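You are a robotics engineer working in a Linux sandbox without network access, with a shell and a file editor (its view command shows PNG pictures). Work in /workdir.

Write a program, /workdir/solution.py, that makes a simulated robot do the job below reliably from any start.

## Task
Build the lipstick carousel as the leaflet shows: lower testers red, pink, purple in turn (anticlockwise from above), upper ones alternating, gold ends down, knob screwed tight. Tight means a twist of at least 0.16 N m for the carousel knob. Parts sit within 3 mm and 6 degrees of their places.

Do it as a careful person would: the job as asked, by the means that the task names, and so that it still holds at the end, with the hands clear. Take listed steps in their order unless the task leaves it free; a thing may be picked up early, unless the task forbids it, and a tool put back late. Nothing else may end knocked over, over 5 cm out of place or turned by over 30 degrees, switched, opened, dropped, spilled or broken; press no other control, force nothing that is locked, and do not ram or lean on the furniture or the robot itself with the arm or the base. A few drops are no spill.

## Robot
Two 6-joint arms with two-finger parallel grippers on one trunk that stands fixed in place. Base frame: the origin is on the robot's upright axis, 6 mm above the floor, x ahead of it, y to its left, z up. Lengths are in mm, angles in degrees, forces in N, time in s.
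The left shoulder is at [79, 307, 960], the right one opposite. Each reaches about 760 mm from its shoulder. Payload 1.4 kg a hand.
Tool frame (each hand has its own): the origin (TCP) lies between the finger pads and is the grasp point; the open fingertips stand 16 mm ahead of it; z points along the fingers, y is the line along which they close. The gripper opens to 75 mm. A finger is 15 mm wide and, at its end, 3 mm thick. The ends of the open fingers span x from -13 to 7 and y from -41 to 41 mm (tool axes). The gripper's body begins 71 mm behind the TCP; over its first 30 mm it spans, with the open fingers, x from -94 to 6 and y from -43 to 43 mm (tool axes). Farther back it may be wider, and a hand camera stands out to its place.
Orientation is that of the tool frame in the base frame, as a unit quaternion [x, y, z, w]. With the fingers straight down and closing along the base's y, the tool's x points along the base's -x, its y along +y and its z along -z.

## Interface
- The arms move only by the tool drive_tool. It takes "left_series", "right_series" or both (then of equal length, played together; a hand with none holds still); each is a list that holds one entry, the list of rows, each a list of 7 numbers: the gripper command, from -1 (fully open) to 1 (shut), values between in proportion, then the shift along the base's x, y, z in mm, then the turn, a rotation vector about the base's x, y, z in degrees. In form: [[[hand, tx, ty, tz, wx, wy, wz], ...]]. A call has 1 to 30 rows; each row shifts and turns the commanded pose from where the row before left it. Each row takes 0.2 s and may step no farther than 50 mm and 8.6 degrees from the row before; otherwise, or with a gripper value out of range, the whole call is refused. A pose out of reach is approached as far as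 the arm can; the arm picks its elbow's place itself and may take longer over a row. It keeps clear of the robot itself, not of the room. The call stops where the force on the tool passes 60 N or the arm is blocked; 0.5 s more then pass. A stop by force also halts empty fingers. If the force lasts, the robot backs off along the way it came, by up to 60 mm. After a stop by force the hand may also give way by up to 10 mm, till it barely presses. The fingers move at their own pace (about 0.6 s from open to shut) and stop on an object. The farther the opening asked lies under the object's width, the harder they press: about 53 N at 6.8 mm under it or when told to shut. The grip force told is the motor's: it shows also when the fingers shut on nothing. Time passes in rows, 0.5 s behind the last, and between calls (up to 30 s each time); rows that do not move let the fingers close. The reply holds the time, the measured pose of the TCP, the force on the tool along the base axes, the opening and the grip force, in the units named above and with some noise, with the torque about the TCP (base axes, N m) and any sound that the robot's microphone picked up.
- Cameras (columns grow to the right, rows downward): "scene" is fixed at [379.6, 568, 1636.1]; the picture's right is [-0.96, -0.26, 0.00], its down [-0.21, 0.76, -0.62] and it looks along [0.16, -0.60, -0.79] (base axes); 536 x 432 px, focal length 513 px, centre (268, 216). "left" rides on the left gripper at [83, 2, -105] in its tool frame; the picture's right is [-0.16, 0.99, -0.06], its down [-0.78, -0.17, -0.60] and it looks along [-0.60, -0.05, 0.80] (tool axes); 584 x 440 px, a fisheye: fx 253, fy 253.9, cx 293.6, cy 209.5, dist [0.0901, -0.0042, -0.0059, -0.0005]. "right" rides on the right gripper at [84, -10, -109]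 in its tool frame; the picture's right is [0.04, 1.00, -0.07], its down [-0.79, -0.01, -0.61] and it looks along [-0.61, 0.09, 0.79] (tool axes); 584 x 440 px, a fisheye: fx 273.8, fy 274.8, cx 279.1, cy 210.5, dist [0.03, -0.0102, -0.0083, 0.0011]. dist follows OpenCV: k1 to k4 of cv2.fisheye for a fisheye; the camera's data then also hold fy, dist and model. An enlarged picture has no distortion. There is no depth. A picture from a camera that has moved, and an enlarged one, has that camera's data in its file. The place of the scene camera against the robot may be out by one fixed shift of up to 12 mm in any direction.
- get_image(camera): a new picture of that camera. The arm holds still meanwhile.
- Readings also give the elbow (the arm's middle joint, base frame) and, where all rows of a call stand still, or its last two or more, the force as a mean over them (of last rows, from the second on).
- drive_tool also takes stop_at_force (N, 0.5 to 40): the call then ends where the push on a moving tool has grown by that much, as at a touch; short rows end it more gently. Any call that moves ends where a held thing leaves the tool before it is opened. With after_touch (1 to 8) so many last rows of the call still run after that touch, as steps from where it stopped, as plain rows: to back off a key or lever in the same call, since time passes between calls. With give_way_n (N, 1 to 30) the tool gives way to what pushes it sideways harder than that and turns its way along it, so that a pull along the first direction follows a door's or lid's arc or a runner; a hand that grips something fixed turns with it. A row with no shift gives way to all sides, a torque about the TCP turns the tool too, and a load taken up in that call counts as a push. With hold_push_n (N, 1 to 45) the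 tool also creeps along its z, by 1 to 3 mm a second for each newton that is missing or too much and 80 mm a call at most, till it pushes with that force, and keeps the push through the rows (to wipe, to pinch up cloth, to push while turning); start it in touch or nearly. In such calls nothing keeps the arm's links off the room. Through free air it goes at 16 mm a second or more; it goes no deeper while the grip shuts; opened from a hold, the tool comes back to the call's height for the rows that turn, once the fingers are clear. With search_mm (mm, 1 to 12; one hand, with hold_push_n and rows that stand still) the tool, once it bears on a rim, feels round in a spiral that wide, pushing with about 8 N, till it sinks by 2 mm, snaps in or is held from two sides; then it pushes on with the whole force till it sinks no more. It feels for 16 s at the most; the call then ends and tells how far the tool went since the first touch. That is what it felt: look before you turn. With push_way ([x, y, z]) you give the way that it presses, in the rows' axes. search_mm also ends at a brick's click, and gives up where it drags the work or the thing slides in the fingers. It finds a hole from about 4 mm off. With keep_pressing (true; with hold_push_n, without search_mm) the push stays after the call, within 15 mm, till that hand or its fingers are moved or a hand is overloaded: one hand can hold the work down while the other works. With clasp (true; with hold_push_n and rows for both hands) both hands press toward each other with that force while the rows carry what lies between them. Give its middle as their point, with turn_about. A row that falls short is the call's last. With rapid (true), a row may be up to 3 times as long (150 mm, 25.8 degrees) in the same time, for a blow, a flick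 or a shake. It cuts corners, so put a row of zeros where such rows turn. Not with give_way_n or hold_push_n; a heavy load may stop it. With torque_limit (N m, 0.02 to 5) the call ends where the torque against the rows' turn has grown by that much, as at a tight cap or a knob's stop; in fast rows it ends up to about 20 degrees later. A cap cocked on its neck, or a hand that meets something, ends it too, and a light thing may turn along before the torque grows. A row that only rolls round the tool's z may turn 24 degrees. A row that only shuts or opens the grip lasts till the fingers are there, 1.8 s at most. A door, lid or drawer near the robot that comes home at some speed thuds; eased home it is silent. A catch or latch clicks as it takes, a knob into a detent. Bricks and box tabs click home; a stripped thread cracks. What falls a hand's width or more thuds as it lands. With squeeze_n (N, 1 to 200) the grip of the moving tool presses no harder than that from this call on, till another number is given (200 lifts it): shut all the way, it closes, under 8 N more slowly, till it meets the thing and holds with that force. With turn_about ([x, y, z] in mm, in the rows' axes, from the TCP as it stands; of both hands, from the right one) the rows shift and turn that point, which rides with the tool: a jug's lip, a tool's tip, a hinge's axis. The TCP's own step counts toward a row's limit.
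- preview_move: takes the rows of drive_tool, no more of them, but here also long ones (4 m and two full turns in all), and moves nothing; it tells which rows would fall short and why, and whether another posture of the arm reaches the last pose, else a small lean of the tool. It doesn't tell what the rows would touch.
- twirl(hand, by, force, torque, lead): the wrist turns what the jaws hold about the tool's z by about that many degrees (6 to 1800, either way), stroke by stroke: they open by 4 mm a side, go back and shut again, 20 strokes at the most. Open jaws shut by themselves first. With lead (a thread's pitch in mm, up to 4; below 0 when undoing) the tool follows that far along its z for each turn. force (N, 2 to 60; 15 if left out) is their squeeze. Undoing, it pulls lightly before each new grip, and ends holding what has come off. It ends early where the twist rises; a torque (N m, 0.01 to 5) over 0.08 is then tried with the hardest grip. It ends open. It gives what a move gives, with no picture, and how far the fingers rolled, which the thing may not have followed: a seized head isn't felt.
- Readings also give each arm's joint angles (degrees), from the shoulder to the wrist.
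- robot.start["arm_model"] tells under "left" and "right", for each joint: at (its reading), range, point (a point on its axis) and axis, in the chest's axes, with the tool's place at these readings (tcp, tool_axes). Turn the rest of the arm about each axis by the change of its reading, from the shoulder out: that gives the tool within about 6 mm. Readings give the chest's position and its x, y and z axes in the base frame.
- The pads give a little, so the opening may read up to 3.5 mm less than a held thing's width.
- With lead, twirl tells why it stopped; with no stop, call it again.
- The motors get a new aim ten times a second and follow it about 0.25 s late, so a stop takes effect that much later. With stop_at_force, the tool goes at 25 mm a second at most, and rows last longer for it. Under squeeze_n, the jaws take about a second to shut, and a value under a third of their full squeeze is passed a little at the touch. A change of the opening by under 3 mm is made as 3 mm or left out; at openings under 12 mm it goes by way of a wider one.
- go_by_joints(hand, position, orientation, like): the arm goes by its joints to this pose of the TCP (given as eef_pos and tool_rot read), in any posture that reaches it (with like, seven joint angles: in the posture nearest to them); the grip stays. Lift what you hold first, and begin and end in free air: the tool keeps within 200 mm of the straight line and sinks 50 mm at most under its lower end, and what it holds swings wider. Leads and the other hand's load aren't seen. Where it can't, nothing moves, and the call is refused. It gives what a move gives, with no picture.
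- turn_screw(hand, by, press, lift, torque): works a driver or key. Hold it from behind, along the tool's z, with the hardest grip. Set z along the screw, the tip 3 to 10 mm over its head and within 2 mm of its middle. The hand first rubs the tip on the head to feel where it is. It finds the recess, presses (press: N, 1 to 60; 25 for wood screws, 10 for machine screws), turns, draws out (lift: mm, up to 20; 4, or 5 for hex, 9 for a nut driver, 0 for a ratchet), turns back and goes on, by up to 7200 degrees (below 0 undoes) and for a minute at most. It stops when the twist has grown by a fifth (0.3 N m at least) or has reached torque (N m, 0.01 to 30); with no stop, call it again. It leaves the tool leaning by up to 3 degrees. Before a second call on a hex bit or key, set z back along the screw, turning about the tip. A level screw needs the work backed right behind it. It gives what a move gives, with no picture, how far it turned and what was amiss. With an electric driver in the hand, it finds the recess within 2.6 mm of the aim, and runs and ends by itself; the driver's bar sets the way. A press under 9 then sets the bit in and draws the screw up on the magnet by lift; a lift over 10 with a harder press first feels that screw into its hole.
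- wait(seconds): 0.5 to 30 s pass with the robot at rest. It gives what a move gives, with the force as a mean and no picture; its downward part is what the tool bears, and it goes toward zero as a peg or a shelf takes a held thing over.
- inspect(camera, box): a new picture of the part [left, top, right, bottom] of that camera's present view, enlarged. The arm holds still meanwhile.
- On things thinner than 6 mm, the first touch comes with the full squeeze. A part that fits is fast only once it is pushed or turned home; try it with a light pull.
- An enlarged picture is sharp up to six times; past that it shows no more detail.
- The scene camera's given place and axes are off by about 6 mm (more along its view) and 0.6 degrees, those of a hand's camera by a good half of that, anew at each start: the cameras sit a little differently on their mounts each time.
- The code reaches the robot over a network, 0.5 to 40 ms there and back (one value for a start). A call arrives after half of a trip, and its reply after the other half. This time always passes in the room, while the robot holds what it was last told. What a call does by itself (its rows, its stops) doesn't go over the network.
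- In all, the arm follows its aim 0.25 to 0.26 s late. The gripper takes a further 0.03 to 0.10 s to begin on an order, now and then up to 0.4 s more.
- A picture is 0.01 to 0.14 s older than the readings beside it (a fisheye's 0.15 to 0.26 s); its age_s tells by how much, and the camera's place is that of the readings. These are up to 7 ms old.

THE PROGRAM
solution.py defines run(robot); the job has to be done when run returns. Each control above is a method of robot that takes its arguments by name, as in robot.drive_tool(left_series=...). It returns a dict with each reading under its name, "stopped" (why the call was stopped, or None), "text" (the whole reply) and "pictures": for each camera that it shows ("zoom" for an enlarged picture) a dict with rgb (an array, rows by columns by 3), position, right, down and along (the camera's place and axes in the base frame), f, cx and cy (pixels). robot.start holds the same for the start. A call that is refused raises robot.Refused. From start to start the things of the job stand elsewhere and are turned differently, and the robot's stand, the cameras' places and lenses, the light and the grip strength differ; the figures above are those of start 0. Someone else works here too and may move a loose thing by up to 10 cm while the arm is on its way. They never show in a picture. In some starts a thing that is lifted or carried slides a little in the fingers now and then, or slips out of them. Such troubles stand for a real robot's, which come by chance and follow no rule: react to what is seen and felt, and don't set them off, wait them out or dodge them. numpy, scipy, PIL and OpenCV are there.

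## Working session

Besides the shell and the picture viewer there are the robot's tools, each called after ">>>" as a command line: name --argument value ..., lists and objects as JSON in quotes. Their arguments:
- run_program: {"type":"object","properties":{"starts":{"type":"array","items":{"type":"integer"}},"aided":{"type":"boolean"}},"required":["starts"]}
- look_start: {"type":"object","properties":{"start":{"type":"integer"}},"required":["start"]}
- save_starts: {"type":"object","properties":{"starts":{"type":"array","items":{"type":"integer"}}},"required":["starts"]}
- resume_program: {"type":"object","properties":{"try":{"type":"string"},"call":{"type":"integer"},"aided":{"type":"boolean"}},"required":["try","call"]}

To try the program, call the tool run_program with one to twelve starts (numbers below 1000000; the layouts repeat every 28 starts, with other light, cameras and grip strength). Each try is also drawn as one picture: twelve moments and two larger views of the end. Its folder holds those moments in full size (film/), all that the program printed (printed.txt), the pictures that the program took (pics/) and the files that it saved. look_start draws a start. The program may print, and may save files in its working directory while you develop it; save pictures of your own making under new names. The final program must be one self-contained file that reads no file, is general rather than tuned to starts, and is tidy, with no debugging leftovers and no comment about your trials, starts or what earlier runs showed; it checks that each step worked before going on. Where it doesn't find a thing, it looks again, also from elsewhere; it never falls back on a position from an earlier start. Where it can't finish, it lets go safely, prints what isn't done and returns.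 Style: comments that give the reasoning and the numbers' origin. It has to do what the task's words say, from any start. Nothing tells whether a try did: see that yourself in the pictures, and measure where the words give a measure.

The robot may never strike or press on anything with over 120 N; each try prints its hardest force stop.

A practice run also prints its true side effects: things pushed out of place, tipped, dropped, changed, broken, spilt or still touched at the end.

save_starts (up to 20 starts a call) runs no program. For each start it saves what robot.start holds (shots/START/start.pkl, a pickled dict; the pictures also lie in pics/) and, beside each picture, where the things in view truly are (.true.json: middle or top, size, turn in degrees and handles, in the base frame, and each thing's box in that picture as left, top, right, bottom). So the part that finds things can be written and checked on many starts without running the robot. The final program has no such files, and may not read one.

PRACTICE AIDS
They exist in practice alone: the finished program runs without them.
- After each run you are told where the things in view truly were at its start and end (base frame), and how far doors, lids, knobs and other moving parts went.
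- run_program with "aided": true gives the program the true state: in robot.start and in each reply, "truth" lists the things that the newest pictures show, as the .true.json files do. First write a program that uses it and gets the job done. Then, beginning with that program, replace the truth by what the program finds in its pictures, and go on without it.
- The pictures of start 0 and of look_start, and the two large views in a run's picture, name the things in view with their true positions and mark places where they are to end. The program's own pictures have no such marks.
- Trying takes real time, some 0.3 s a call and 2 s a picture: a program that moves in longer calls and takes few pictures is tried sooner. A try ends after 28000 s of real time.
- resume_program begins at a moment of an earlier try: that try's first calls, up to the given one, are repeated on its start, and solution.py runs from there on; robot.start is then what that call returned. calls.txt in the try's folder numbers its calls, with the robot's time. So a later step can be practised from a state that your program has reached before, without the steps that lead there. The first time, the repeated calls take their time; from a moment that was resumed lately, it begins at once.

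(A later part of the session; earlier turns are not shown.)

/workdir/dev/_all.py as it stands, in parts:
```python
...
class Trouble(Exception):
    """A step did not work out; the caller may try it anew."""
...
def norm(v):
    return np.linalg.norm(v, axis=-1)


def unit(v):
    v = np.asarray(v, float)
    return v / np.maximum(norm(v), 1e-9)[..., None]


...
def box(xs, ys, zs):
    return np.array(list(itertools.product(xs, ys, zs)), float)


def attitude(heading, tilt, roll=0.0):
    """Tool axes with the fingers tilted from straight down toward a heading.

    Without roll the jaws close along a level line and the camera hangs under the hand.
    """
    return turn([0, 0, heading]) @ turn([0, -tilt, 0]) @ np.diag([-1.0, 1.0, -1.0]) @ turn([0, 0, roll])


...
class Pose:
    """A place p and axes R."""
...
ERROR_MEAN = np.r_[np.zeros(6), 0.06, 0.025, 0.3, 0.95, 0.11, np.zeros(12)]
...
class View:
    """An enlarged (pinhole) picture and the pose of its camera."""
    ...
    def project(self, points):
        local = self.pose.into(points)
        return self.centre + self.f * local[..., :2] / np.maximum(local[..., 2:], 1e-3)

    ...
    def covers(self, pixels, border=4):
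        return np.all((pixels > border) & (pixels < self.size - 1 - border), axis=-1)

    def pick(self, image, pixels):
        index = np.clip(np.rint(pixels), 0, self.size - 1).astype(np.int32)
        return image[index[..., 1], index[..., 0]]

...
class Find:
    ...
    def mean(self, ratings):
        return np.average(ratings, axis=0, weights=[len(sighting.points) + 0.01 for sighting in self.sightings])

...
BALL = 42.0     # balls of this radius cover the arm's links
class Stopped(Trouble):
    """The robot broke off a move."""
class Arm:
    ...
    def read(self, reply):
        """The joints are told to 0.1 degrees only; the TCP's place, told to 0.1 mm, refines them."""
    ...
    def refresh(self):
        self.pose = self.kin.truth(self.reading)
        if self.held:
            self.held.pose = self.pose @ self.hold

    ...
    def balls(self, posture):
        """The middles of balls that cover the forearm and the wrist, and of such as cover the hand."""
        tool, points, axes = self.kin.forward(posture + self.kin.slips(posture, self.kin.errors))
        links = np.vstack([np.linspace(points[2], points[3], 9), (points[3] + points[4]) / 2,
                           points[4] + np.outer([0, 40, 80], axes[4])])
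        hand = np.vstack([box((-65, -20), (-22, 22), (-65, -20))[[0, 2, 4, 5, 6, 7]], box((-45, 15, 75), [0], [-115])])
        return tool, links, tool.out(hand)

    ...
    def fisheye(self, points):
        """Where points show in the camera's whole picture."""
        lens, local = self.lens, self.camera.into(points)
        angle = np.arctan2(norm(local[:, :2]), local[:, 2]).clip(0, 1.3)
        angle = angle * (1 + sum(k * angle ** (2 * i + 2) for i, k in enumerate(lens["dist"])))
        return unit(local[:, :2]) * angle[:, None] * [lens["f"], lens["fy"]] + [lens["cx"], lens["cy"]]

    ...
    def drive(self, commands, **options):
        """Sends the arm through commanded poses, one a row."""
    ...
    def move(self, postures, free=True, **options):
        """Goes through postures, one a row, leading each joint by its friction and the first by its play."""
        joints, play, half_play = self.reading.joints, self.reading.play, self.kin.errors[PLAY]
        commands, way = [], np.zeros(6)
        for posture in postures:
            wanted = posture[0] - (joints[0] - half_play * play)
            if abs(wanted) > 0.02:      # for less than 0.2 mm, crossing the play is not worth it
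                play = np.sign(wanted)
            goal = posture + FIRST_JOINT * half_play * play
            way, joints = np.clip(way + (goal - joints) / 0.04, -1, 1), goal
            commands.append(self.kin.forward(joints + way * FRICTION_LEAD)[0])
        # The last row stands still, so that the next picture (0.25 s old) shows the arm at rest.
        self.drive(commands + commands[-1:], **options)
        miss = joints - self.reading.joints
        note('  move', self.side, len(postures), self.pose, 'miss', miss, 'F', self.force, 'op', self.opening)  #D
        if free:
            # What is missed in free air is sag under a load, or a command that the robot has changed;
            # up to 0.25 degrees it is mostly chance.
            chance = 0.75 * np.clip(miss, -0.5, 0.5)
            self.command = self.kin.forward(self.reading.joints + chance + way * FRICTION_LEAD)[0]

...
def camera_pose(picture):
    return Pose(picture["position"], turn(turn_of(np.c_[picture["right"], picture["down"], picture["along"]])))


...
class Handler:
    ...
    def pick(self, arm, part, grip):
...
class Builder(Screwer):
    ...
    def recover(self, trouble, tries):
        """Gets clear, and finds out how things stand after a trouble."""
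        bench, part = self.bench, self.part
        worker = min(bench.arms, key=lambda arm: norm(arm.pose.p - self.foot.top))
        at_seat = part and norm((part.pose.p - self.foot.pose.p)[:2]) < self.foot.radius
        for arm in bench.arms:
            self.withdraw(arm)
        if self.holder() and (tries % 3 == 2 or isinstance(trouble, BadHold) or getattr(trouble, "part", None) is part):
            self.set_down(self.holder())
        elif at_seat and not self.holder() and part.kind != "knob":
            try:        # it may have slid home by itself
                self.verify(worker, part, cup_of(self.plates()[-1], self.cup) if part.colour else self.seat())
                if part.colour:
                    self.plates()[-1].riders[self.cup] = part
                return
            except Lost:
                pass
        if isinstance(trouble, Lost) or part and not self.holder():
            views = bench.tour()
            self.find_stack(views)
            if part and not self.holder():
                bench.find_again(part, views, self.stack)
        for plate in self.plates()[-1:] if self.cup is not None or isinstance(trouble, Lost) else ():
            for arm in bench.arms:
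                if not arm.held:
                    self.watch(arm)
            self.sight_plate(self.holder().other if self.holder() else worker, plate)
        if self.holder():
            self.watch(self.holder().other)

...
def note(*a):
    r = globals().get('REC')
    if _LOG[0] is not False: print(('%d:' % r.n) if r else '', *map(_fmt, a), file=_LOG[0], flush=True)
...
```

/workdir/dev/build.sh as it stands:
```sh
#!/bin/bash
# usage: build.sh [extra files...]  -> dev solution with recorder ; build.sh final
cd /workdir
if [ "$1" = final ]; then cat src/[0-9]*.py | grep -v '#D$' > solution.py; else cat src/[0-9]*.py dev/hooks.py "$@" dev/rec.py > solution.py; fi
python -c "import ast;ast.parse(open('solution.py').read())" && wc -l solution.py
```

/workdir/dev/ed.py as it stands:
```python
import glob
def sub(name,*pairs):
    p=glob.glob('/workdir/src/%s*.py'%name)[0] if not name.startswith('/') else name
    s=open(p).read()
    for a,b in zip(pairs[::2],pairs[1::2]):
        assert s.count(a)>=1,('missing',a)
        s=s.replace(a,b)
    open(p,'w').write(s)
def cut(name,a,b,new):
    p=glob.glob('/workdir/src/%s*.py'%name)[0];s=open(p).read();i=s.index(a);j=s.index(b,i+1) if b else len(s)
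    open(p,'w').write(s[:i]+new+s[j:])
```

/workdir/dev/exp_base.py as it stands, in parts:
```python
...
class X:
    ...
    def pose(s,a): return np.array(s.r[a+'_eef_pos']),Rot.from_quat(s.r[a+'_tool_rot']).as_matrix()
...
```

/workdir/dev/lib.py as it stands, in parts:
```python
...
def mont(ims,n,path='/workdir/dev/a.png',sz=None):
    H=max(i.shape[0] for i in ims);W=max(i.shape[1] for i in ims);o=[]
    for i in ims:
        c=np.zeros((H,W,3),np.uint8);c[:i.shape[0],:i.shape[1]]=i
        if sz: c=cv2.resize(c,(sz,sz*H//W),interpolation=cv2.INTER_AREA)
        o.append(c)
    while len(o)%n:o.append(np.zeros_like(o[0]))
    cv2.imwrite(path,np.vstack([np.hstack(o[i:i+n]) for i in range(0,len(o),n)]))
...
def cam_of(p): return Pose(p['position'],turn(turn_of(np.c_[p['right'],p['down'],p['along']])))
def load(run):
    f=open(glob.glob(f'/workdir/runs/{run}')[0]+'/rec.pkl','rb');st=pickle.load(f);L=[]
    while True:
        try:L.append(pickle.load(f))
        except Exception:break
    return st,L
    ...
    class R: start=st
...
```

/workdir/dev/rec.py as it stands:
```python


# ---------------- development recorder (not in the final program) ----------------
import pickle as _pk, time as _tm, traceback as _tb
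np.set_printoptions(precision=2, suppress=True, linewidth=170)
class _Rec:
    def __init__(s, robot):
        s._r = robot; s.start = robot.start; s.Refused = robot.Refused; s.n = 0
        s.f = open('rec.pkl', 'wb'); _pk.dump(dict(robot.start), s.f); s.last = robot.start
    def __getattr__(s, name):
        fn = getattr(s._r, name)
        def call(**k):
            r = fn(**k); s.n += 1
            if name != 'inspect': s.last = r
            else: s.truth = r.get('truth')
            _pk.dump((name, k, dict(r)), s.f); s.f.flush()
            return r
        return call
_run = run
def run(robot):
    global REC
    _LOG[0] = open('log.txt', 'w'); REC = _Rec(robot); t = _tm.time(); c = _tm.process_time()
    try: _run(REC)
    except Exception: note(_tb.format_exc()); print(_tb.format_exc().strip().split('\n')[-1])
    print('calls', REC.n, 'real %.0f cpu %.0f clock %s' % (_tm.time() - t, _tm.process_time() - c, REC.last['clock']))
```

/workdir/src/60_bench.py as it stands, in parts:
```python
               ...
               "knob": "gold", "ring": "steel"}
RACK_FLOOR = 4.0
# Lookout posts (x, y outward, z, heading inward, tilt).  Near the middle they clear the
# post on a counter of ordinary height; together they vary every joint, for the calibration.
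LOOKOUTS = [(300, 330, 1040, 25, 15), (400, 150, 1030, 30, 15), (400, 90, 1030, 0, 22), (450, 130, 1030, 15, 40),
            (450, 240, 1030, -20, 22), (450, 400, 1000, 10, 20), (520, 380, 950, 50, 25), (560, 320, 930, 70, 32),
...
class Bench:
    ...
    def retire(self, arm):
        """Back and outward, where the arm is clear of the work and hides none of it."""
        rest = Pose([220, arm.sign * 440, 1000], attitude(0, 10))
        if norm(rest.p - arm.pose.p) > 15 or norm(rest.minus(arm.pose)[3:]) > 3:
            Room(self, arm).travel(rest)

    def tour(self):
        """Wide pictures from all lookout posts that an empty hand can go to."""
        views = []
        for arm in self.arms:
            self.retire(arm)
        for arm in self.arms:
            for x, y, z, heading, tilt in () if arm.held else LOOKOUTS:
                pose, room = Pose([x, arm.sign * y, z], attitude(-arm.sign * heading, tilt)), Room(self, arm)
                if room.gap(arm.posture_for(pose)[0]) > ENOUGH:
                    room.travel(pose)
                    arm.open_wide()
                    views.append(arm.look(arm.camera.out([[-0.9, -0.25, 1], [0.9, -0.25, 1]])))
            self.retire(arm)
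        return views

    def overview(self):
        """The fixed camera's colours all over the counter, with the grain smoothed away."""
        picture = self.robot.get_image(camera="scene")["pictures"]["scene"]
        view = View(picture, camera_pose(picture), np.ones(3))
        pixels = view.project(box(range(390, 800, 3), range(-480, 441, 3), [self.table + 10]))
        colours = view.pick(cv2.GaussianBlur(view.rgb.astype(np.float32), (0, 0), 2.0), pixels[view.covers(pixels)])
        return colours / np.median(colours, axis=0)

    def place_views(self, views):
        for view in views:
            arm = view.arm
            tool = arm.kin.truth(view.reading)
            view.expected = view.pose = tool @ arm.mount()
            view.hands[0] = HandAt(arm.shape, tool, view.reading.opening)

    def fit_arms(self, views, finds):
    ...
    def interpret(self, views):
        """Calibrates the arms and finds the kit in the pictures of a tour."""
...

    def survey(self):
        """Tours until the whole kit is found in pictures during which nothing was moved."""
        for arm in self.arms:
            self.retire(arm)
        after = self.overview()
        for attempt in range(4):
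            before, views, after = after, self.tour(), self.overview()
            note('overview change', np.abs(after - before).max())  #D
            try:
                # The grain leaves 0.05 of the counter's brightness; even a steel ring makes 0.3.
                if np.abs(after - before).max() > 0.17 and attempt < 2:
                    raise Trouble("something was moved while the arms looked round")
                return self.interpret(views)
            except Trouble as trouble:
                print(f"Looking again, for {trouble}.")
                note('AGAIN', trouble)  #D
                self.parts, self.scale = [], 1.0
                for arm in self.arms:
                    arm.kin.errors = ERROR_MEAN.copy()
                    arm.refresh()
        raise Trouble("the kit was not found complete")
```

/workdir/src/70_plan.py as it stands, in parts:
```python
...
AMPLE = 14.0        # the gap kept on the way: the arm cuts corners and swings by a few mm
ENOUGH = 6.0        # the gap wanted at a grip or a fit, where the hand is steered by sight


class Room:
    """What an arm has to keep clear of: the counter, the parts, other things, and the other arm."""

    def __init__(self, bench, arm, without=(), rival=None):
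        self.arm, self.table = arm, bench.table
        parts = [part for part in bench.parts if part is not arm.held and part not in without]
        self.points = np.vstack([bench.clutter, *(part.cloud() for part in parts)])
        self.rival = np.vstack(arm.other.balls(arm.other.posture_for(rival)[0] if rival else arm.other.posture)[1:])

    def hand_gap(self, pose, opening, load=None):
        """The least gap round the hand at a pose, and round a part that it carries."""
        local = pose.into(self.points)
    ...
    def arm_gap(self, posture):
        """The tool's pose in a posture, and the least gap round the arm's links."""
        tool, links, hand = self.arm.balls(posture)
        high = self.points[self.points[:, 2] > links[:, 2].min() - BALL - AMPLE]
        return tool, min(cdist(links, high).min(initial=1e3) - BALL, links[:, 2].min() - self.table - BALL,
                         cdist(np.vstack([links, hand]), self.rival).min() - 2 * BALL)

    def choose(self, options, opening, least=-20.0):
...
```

View /workdir/dev/a.png

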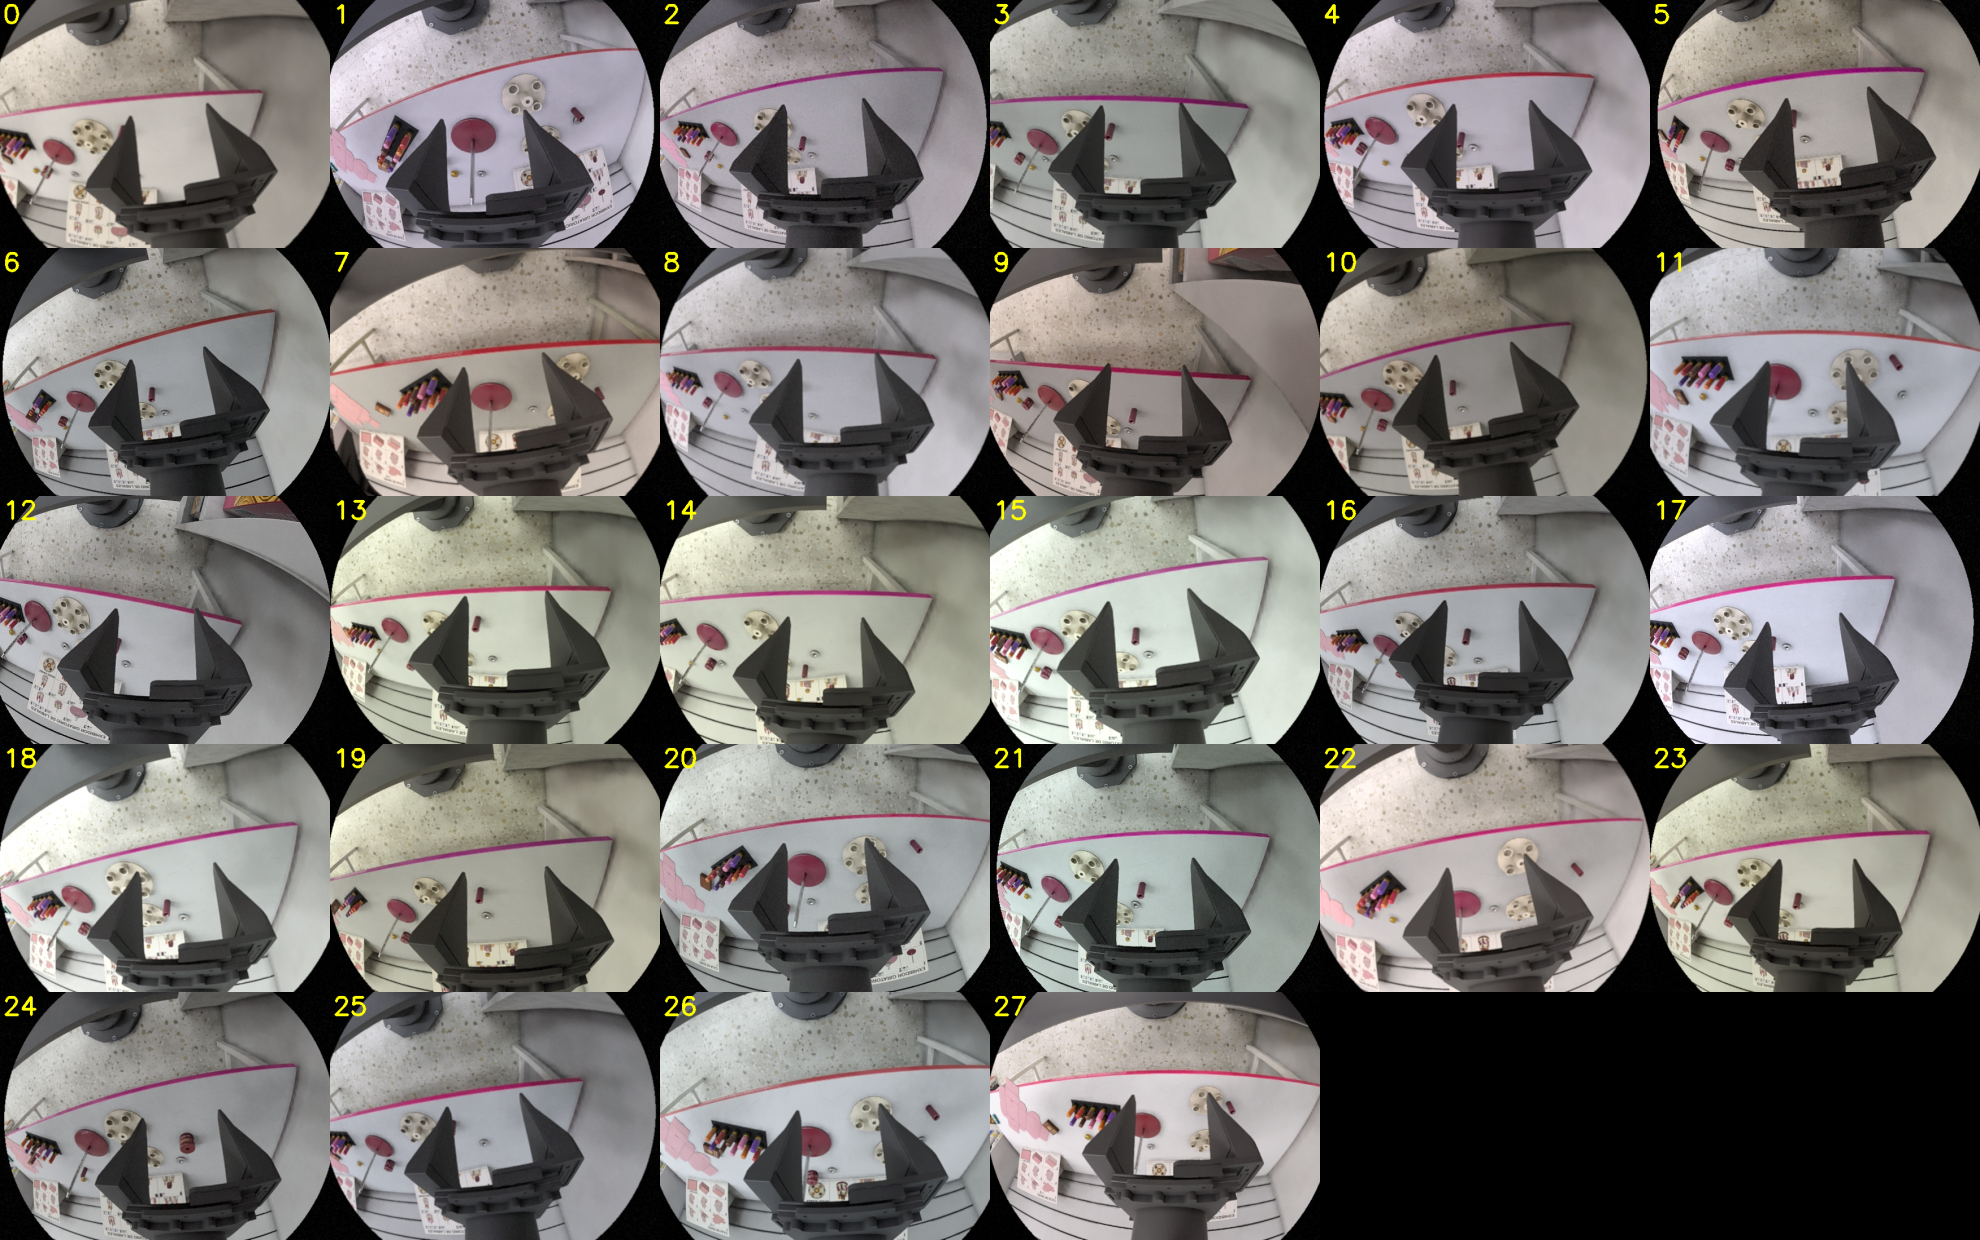

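View /workdir/dev/b.png

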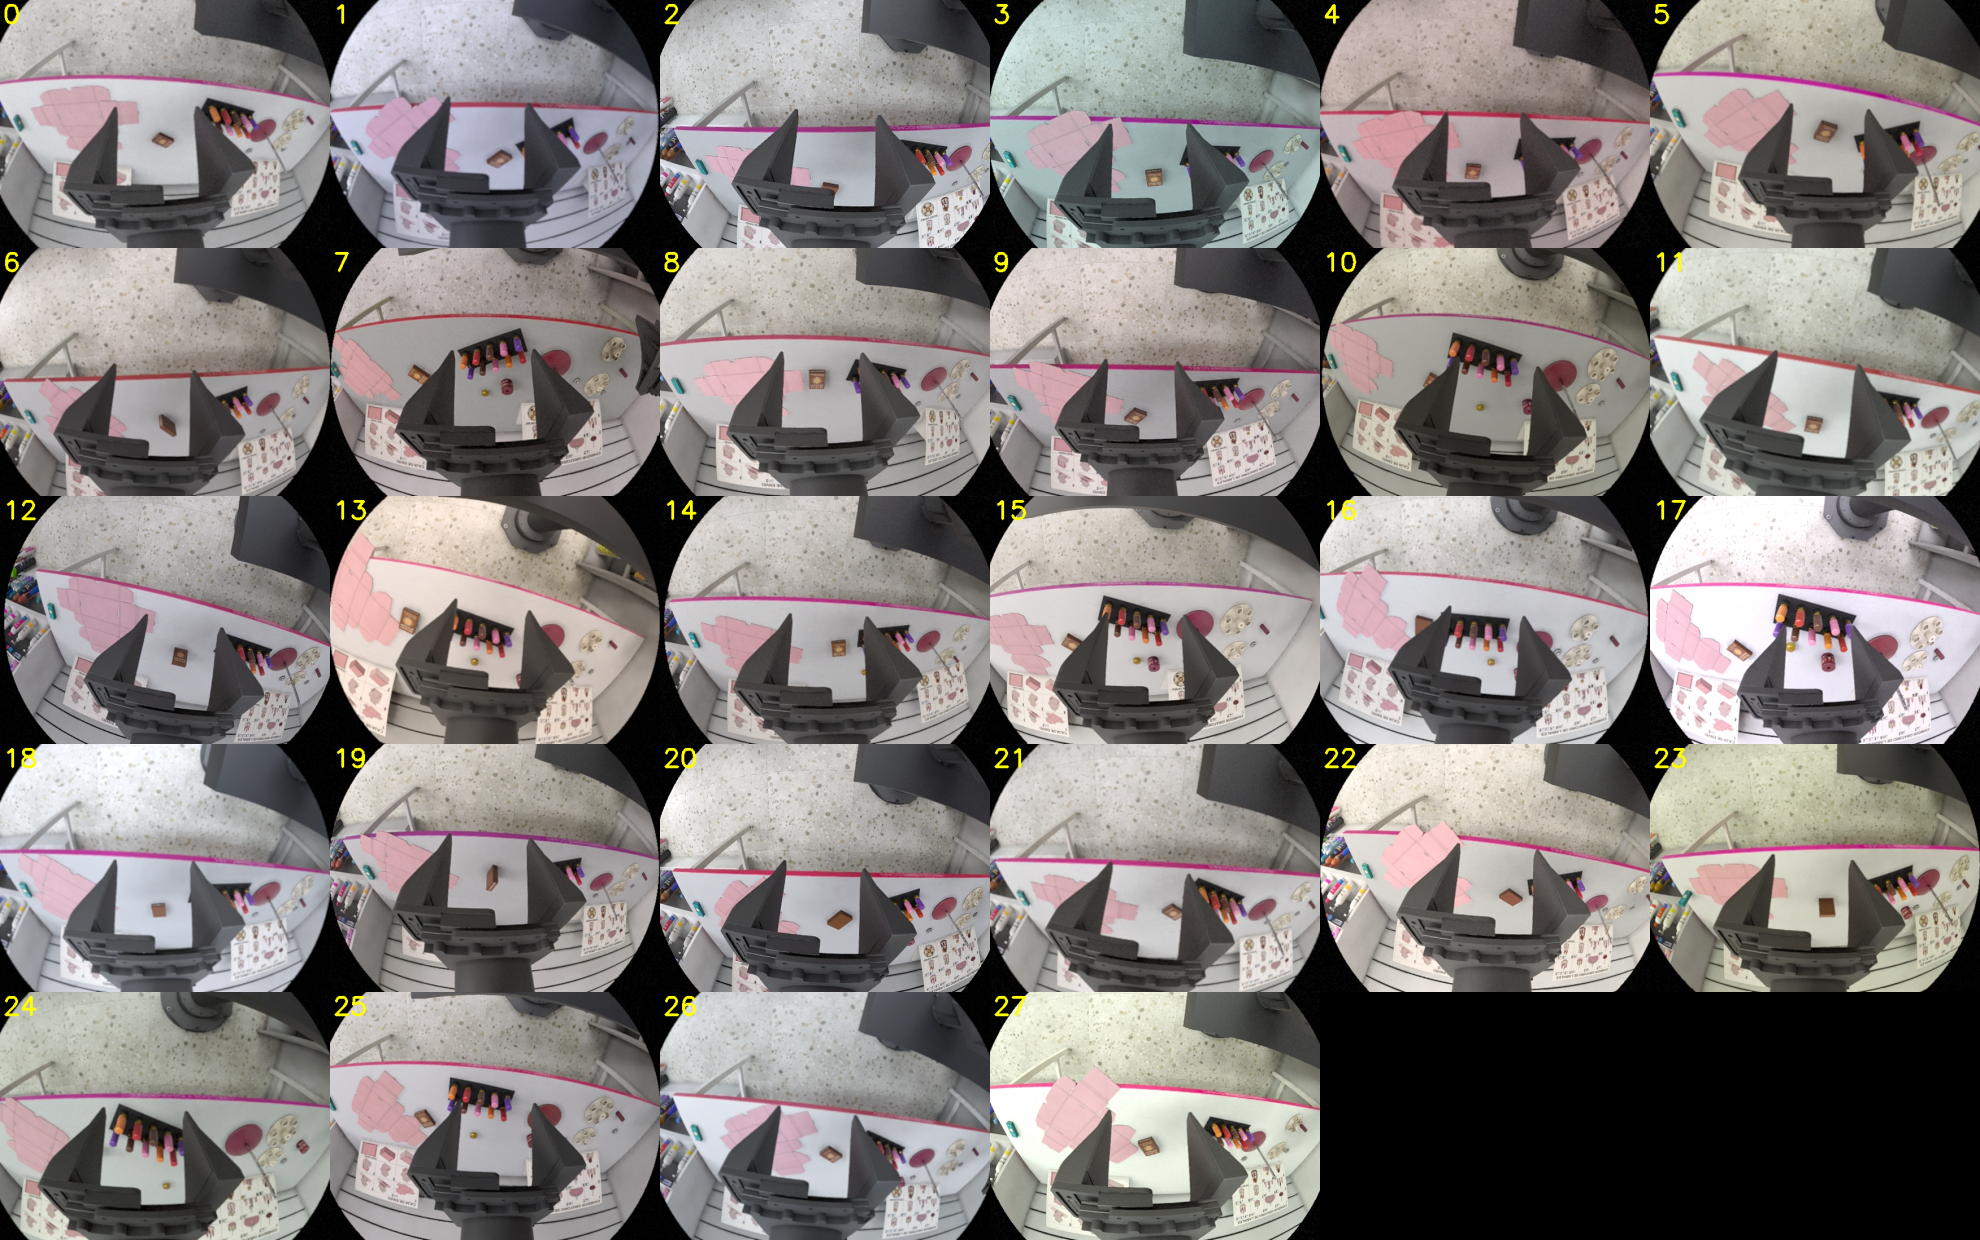

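```bash
cd /workdir/dev; python - <<'P'
from lib import *
def hit(p,px,z):
    K=np.array([[p['f'],0,p['cx']],[0,p['fy'],p['cy']],[0,0,1]]);u=cv2.fisheye.undistortPoints(np.array([[px]],float),K,np.array(p['dist']))[0,0]
    c=cam_of(p);r=c.R@[u[0],u[1],1];return (c.p+r*(z-c.p[2])/r[2]).round()
st,L=load('022_start56');p=st['pictures']['left'];print(56,hit(p,(300,25),-6),hit(p,(453,178),735))
k=584/330
for s,a,b in((9,(1172-990,281-248),(1249-990,378-248)),(12,(178,529-496),(240,622-496)),(3,(1163-990,8),(1247-990,107)),(8,(838-660,258-248),(935-660,357-248)),(6,(148,263-248),(274,312-248)),(21,(1145-990,765-744),(1268-990,835-744)),(14,(836-660,518-496),(931-660,597-496)),(13,(497-330,515-496),(609-330,590-496))):
    p=pickle.load(open(f'/workdir/shots/{s}/start.pkl','rb'))['pictures']['left'];print(s,hit(p,np.array(a)*k,-6),hit(p,np.array(b)*k,738))
st,L=load('022_start72');P=[r['pictures']['scene']['rgb'][:,:,::-1] for n,k,r in L if n=='get_image']
g=lambda x:cv2.GaussianBlur(x.astype(np.float32),(0,0),2)
mont([P[0]]+[(np.abs(g(a)-g(b))*8).clip(0,255).astype(np.uint8) for a,b in zip(P,P[1:])],2)
P
```

```text
56 [218. 491.  -6.] [425. 701. 735.]
9 [219. 534.  -6.] [458. 734. 738.]
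12 [241. 507.  -6.] [481. 654. 738.]
3 [178. 529.  -6.] [438. 716. 738.]
8 [138. 440.  -6.] [452. 684. 738.]
6 [107. 405.  -6.] [318. 774. 738.]
21 [103. 340.  -6.] [333. 753. 738.]
14 [118. 469.  -6.] [344. 725. 738.]
13 [224. 360.  -6.] [414. 704. 738.]
```

View /workdir/dev/a.png

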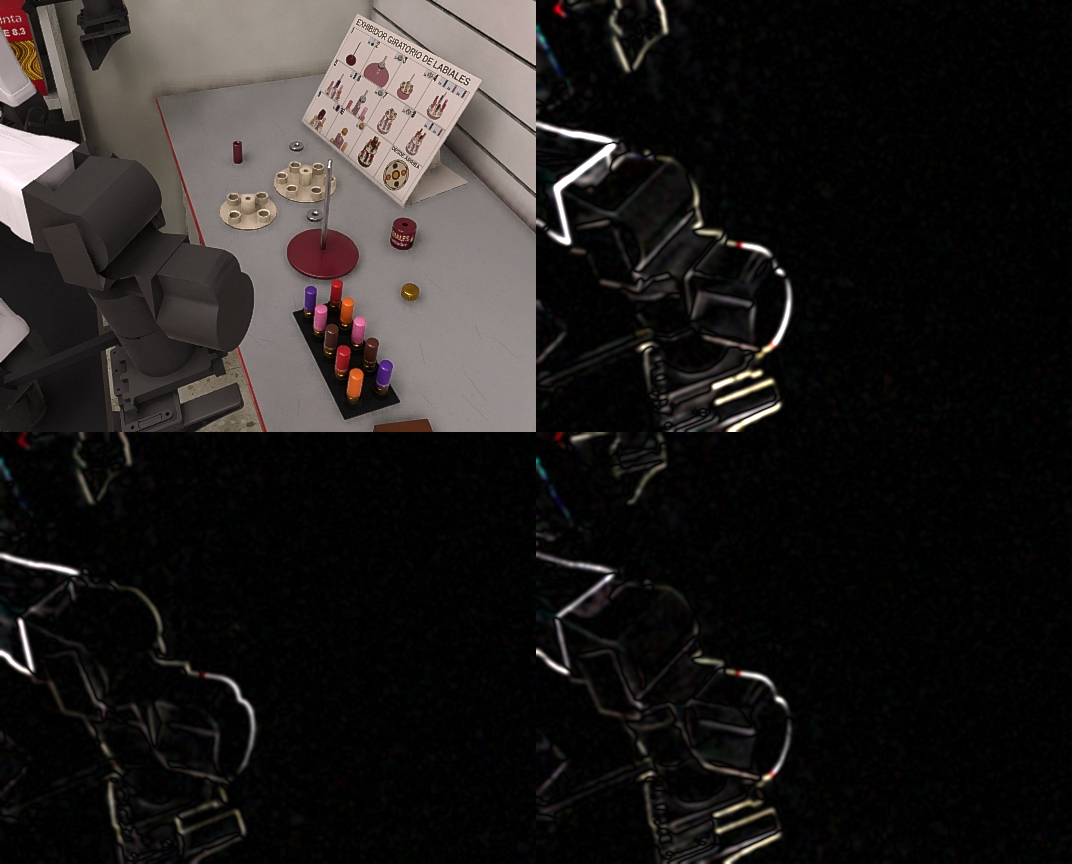

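```bash
cd /workdir && python - <<'P'
import sys;sys.path.insert(0,'dev')
from ed import *
sub('/workdir/dev/rec.py',"if name != 'inspect': s.last = r","if name not in ('inspect','get_image'): s.last = r")
sub('60','LOOKOUTS = [(300, 330, 1040, 25, 15),','RESTS = {"left": (340, 310, 1030), "right": (240, -470, 1000)}      # the left arm has a shelf behind it\nLOOKOUTS = [(350, 280, 1040, 25, 15),',
'rest = Pose([220, arm.sign * 440, 1000], attitude(0, 10))','rest = Pose(RESTS[arm.side], attitude(0, 10))',
'"""Back and outward, where the arm is clear of the work and hides none of it."""','"""Back and outward, clear of the work."""')
s=open('src/60_bench.py').read()
a='RESTS = {"left": (340, 310, 1030), "right": (240, -470, 1000)}      # the left arm has a shelf behind it\n'
s=s.replace(a,'').replace('RACK_FLOOR = 4.0\n','RACK_FLOOR = 4.0\n'+a);open('src/60_bench.py','w').write(s)
cut('60','    def overview','    def place_views','''    def overview(self):
        """The fixed camera's colours all over the counter, with the grain smoothed away; NaN behind the arms."""
        picture = self.robot.get_image(camera="scene")["pictures"]["scene"]
        view = View(picture, camera_pose(picture), np.ones(3))
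        points = box(range(390, 800, 3), range(-480, 441, 3), [self.table + 10])
        pixels, sights = view.project(points), unit(points - view.pose.p)
        colours = view.pick(cv2.GaussianBlur(view.rgb.astype(np.float32), (0, 0), 2.0), pixels)
        for arm in self.arms:
            _, links, hand = arm.balls(arm.posture)
            ways = np.vstack([np.linspace(arm.kin.shoulder, links[0], 6), links, hand]) - view.pose.p
            behind = (norm(ways) ** 2 - (sights @ ways.T) ** 2).min(axis=1) < (2 * BALL) ** 2
            colours[behind | ~view.covers(pixels)] = np.nan
        return colours / np.nanmedian(colours, axis=0)

''')
cut('60','    def survey',None,'''    def steady_tour(self):
        """A tour during which nothing was moved, if there is such a one in three."""
        for arm in self.arms:
            self.retire(arm)
        after = self.overview()
        for _ in range(3):
            before, views, after = after, self.tour(), self.overview()
            note('overview change', np.nanmax(np.abs(after - before)), np.isnan(after).mean())  #D
            # The grain leaves 0.06 of the counter's brightness; a steel ring, the faintest part, makes 0.3.
            if np.nanmax(np.abs(after - before)) < 0.17:
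                break
        return views

    def survey(self):
        """Tours until the whole kit is found."""
        for _ in range(3):
            try:
                return self.interpret(self.steady_tour())
            except Trouble as trouble:
                print(f"Looking again, for {trouble}.")
                note('AGAIN', trouble)  #D
                self.parts, self.scale = [], 1.0
                for arm in self.arms:
                    arm.kin.errors = ERROR_MEAN.copy()
                    arm.refresh()
        raise Trouble("the kit was not found complete")


''')
sub('60','''        views = []
        for arm in self.arms:
            self.retire(arm)
        for arm in self.arms:
            for x''','''        views = []
        for arm in self.arms:
            for x''')
sub('90','views = bench.tour()','views = bench.steady_tour()')
sub('70','''ENOUGH = 6.0 ''','''# The shop's furniture that can be within reach: a shelf unit behind the left shoulder (its corner's
# x and y) and the wall at the counter's left end (y), each some centimetres nearer than it was ever seen.
SHELF, WALL = (175.0, 390.0), 620.0
ENOUGH = 6.0 ''',
'''        return tool, min(cdist(links, high).min(initial=1e3) - BALL, links[:, 2].min() - self.table - BALL,
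                         cdist(np.vstack([links, hand]), self.rival).min() - 2 * BALL)
''','''        balls = np.vstack([links, hand])
        return tool, min(cdist(links, high).min(initial=1e3), links[:, 2].min() - self.table,
                         np.maximum(balls[:, 0] - SHELF[0], SHELF[1] - balls[:, 1]).min(), WALL - balls[:, 1].max(),
                         cdist(balls, self.rival).min() - BALL) - BALL
''','the counter, the parts, other things, and the other arm','the furniture, the parts, other things, and the other arm')
s=open('src/70_plan.py').read()
i=s.index("# The shop's");j=s.index('ENOUGH = 6.0 ');blk=s[i:j];s=s[:i]+s[j:];k=s.index('\n\n\nclass Room');s=s[:k]+'\n'+blk.rstrip('\n')+s[k:];open('src/70_plan.py','w').write(s)
sub('40','''        if free:
            # What is missed''','''        if free and norm(self.force) > 20 and np.abs(miss).max() > 3:       # more than friction and sag make
            self.drive(commands[::-1])
            raise Stopped(f"the {self.side} arm met something")
        if free:
            # What is missed''')
P
cd dev; (timeout 550 python t32.py 1 $(seq 0 13) > /tmp/o1 2>&1 & timeout 550 python t32.py 1 $(seq 14 27) > /tmp/o2 2>&1; wait; grep -hE 'FAIL|w-|Error|SET' /tmp/o1 /tmp/o2); cd ..; dev/build.sh
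```

```text
2 9s knob r725 w-20.0 | DRAG knob w5.4 [-54.  -9.] | knob right 108
4 1s FAIL the left arm has no clear way
5 10s ring r713 w-20.0 | ring r713 w-20.0 | DRAG ring w4.5 [-71.  36.] | knob right 108
9 7s ring r741 w-20.0 | ring r741 w-20.0 | DRAG ring w4.1 [-53.  60.] | knob right 60
10 7s ring r707 w-20.0 | ring r707 w-20.0 | DRAG ring w5.5 [-37.  40.] | knob right 108
16 13s drum r738 w-20.0 | DRAG drum w1.7 [-30.   2.] | SET drum [ 656. -128.] | knob right 60
17 7s ring r718 w-20.0 | ring r718 w-20.0 | DRAG ring w5.5 [-39.  39.] | knob right 48
23 6s ring r529 w-0.3 | knob right 96
24 13s knob r747 w-20.0 | DRAG knob w0.4 [-19. -78.] | knob r713 w-20.0 | DRAG knob w5.5 [-46. -30.] | (no ring) | knob right 84
26 9s SET drum [530. 378.] | knob right 84
2402 solution.py
```

>>> run_program --starts '[56,58,61,72]' --aided true

```text
start 56: the program ran to its end; ended at 19 s after 15 calls; force stops 0; side effects: none; picture: runs/023_start56/film.png
truly, at the start (base frame, mm): carousel foot middle [533.0, -36.0, 845.0], turned -87.0 degrees; thrust ring middle [674.0, -44.0, 739.0], turned -90.0 degrees; thrust ring middle [703.0, 241.0, 739.0], turned -109.0 degrees; large carousel plate middle [478.0, 149.0, 753.0], turned -77.0 degrees; spacer tube middle [457.0, 265.0, 760.0], turned -95.0 degrees; small carousel plate middle [627.0, 168.0, 753.0], turned -82.0 degrees; sign drum middle [635.0, -180.0, 758.0], turned -122.0 degrees; red lipstick tester middle [410.0, -289.0, 774.0], turned 86.0 degrees; pink lipstick tester middle [466.0, -258.0, 774.0], turned -71.0 degrees; purple lipstick tester middle [441.0, -164.0, 774.0], turned 49.0 degrees; red lipstick tester middle [487.0, -175.0, 774.0], turned -133.0 degrees; pink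 lipstick tester middle [431.0, -205.0, 774.0], turned -39.0 degrees; purple lipstick tester middle [445.0, -342.0, 774.0], turned -148.0 degrees; orange lipstick tester middle [476.0, -217.0, 774.0], turned -49.0 degrees; brown lipstick tester middle [420.0, -247.0, 774.0], turned 110.0 degrees; orange lipstick tester middle [399.0, -330.0, 774.0], turned 44.0 degrees
truly, at the end (base frame, mm): carousel foot middle [533.0, -36.0, 845.0], turned -87.0 degrees; thrust ring middle [674.0, -44.0, 739.0], turned -90.0 degrees; thrust ring middle [703.0, 241.0, 739.0], turned -109.0 degrees; large carousel plate middle [478.0, 149.0, 753.0], turned -77.0 degrees; spacer tube middle [457.0, 265.0, 760.0], turned -95.0 degrees; small carousel plate middle [627.0, 168.0, 753.0], turned -82.0 degrees; sign drum middle [635.0, -180.0, 758.0], turned -122.0 degrees; red lipstick tester middle [410.0, -289.0, 774.0], turned 86.0 degrees; pink lipstick tester middle [466.0, -258.0, 774.0], turned -71.0 degrees; purple lipstick tester middle [441.0, -164.0, 774.0], turned 49.0 degrees; red lipstick tester middle [487.0, -175.0, 774.0], turned -133.0 degrees; pink lipstick tester middle [431.0, -205.0, 774.0], turned -39.0 degrees; purple lipstick tester middle [445.0, -342.0, 774.0], turned -148.0 degrees; orange lipstick tester middle [476.0, -217.0, 774.0], turned -49.0 degrees; brown lipstick tester middle [420.0, -247.0, 774.0], turned 110.0 degrees; orange lipstick tester middle [399.0, -330.0, 774.0], turned 44.0 degrees
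Looking again, for the left arm has no clear way.
Looking again, for the left arm has no clear way.
Looking again, for the left arm has no clear way.
Not finished, for the kit was not found complete. Still to do: everything.
The left hand stays where it is, for the left arm has no clear way.
calls 15 real 14 cpu 1 clock 19.0

start 58: the program ran to its end; ended at 20 s after 15 calls; force stops 0; side effects: none; picture: runs/023_start58/film.png
truly, at the start (base frame, mm): carousel foot middle [503.0, 19.0, 848.0], turned -93.0 degrees; thrust ring middle [667.0, 116.0, 751.0], turned -97.0 degrees; thrust ring middle [613.0, 353.0, 751.0], turned -111.0 degrees; large carousel plate middle [468.0, 250.0, 764.0], turned -94.0 degrees; spacer tube middle [528.0, 338.0, 770.0], turned -60.0 degrees; small carousel plate middle [620.0, 257.0, 764.0], turned -70.0 degrees; sign drum middle [636.0, -178.0, 768.0], turned -78.0 degrees; red lipstick tester middle [446.0, -219.0, 783.0], turned -154.0 degrees; pink lipstick tester middle [493.0, -186.0, 783.0], turned 86.0 degrees; purple lipstick tester middle [461.0, -103.0, 783.0], turned 140.0 degrees; red lipstick tester middle [504.0, -108.0, 783.0], turned -50.0 degrees; pink lipstick tester middle [456.0, -141.0, 783.0], turned -81.0 degrees; purple lipstick tester middle [483.0, -263.0, 783.0], turned 169.0 degrees; orange lipstick tester middle [499.0, -147.0, 783.0], turned 123.0 degrees; brown lipstick tester middle [451.0, -180.0, 783.0], turned 27.0 degrees; orange lipstick tester middle [440.0, -257.0, 783.0], turned 31.0 degrees
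truly, at the end (base frame, mm): carousel foot middle [503.0, 19.0, 848.0], turned -93.0 degrees; thrust ring middle [667.0, 116.0, 751.0], turned -97.0 degrees; thrust ring middle [613.0, 353.0, 751.0], turned -111.0 degrees; large carousel plate middle [468.0, 250.0, 764.0], turned -94.0 degrees; spacer tube middle [528.0, 338.0, 770.0], turned -60.0 degrees; small carousel plate middle [620.0, 257.0, 764.0], turned -70.0 degrees; sign drum middle [636.0, -178.0, 768.0], turned -78.0 degrees; red lipstick tester middle [446.0, -219.0, 783.0], turned -154.0 degrees; pink lipstick tester middle [493.0, -186.0, 783.0], turned 86.0 degrees; purple lipstick tester middle [461.0, -103.0, 783.0], turned 140.0 degrees; red lipstick tester middle [504.0, -108.0, 783.0], turned -50.0 degrees; pink lipstick tester middle [456.0, -141.0, 783.0], turned -81.0 degrees; purple lipstick tester middle [483.0, -263.0, 783.0], turned 169.0 degrees; orange lipstick tester middle [499.0, -147.0, 783.0], turned 123.0 degrees; brown lipstick tester middle [451.0, -180.0, 783.0], turned 27.0 degrees; orange lipstick tester middle [440.0, -257.0, 783.0], turned 31.0 degrees
Looking again, for the left arm has no clear way.
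Looking again, for the left arm has no clear way.
Looking again, for the left arm has no clear way.
Not finished, for the kit was not found complete. Still to do: everything.
The left hand stays where it is, for the left arm has no clear way.
calls 15 real 15 cpu 1 clock 20.1

start 61: the program ran to its end; ended at 18 s after 15 calls; force stops 0; side effects: none; picture: runs/023_start61/film.png
truly, at the start (base frame, mm): carousel foot middle [571.0, -84.0, 851.0], turned -95.0 degrees; thrust ring middle [722.0, -33.0, 740.0], turned -85.0 degrees; thrust ring middle [624.0, 302.0, 740.0], turned -124.0 degrees; large carousel plate middle [639.0, 171.0, 754.0], turned -107.0 degrees; spacer tube middle [495.0, 301.0, 762.0], turned -138.0 degrees; small carousel plate middle [468.0, 151.0, 754.0], turned -102.0 degrees; sign drum middle [730.0, -111.0, 760.0], turned -74.0 degrees; red lipstick tester middle [465.0, -344.0, 776.0], turned -57.0 degrees; pink lipstick tester middle [492.0, -283.0, 776.0], turned -147.0 degrees; purple lipstick tester middle [412.0, -221.0, 776.0], turned -168.0 degrees; red lipstick tester middle [457.0, -202.0, 776.0], turned -125.0 degrees; pink lipstick tester middle [430.0, -262.0, 776.0], turned -106.0 degrees; purple lipstick tester middle [528.0, -365.0, 776.0], turned -79.0 degrees; orange lipstick tester middle [475.0, -242.0, 776.0], turned 16.0 degrees; brown lipstick tester middle [448.0, -303.0, 776.0], turned -41.0 degrees; orange lipstick tester middle [483.0, -385.0, 776.0], turned 65.0 degrees
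truly, at the end (base frame, mm): carousel foot middle [571.0, -84.0, 851.0], turned -95.0 degrees; thrust ring middle [722.0, -33.0, 740.0], turned -85.0 degrees; thrust ring middle [624.0, 302.0, 740.0], turned -124.0 degrees; large carousel plate middle [639.0, 171.0, 754.0], turned -107.0 degrees; spacer tube middle [495.0, 301.0, 762.0], turned -138.0 degrees; small carousel plate middle [468.0, 151.0, 754.0], turned -102.0 degrees; sign drum middle [730.0, -111.0, 760.0], turned -74.0 degrees; red lipstick tester middle [465.0, -344.0, 776.0], turned -57.0 degrees; pink lipstick tester middle [492.0, -283.0, 776.0], turned -147.0 degrees; purple lipstick tester middle [412.0, -221.0, 776.0], turned -168.0 degrees; red lipstick tester middle [457.0, -202.0, 776.0], turned -125.0 degrees; pink lipstick tester middle [430.0, -262.0, 776.0], turned -106.0 degrees; purple lipstick tester middle [528.0, -365.0, 776.0], turned -79.0 degrees; orange lipstick tester middle [475.0, -242.0, 776.0], turned 16.0 degrees; brown lipstick tester middle [448.0, -303.0, 776.0], turned -41.0 degrees; orange lipstick tester middle [483.0, -385.0, 776.0], turned 65.0 degrees
Looking again, for the left arm has no clear way.
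Looking again, for the left arm has no clear way.
Looking again, for the left arm has no clear way.
Not finished, for the kit was not found complete. Still to do: everything.
The left hand stays where it is, for the left arm has no clear way.
calls 15 real 13 cpu 1 clock 18.4

start 72: the program ran to its end; ended at 35 s after 29 calls; force stops 0; side effects: none; picture: runs/023_start72/film.png
truly, at the start (base frame, mm): carousel foot middle [581.0, -19.0, 844.0], turned -68.0 degrees; thrust ring middle [608.0, 96.0, 736.0], turned -64.0 degrees; thrust ring middle [661.0, 366.0, 736.0], turned -115.0 degrees; large carousel plate middle [629.0, 215.0, 750.0], turned -84.0 degrees; spacer tube middle [506.0, 350.0, 757.0], turned -87.0 degrees; small carousel plate middle [478.0, 154.0, 750.0], turned -102.0 degrees; sign drum middle [747.0, -30.0, 755.0], turned -143.0 degrees; red lipstick tester middle [504.0, -295.0, 772.0], turned -28.0 degrees; pink lipstick tester middle [550.0, -250.0, 772.0], turned -152.0 degrees; purple lipstick tester middle [500.0, -165.0, 772.0], turned -130.0 degrees; red lipstick tester middle [547.0, -163.0, 772.0], turned 26.0 degrees; pink lipstick tester middle [501.0, -208.0, 772.0], turned -89.0 degrees; purple lipstick tester middle [552.0, -337.0, 772.0], turned -45.0 degrees; orange lipstick tester middle [549.0, -207.0, 772.0], turned -134.0 degrees; brown lipstick tester middle [502.0, -251.0, 772.0], turned -48.0 degrees; orange lipstick tester middle [505.0, -338.0, 772.0], turned 110.0 degrees
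truly, at the end (base frame, mm): carousel foot middle [581.0, -19.0, 844.0], turned -68.0 degrees; thrust ring middle [608.0, 96.0, 736.0], turned -64.0 degrees; thrust ring middle [661.0, 366.0, 736.0], turned -115.0 degrees; large carousel plate middle [629.0, 215.0, 750.0], turned -84.0 degrees; spacer tube middle [506.0, 350.0, 757.0], turned -87.0 degrees; small carousel plate middle [478.0, 154.0, 750.0], turned -102.0 degrees; sign drum middle [747.0, -30.0, 755.0], turned -143.0 degrees; red lipstick tester middle [504.0, -295.0, 772.0], turned -28.0 degrees; pink lipstick tester middle [550.0, -250.0, 772.0], turned -152.0 degrees; purple lipstick tester middle [500.0, -165.0, 772.0], turned -130.0 degrees; red lipstick tester middle [547.0, -163.0, 772.0], turned 26.0 degrees; pink lipstick tester middle [501.0, -208.0, 772.0], turned -89.0 degrees; purple lipstick tester middle [552.0, -337.0, 772.0], turned -45.0 degrees; orange lipstick tester middle [549.0, -207.0, 772.0], turned -134.0 degrees; brown lipstick tester middle [502.0, -251.0, 772.0], turned -48.0 degrees; orange lipstick tester middle [505.0, -338.0, 772.0], turned 110.0 degrees
Looking again, for the left arm has no clear way.
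Looking again, for the left arm has no clear way.
Looking again, for the left arm has no clear way.
Not finished, for the kit was not found complete. Still to do: everything.
The left hand stays where it is, for the left arm has no clear way.
calls 29 real 26 cpu 1 clock 34.8
```

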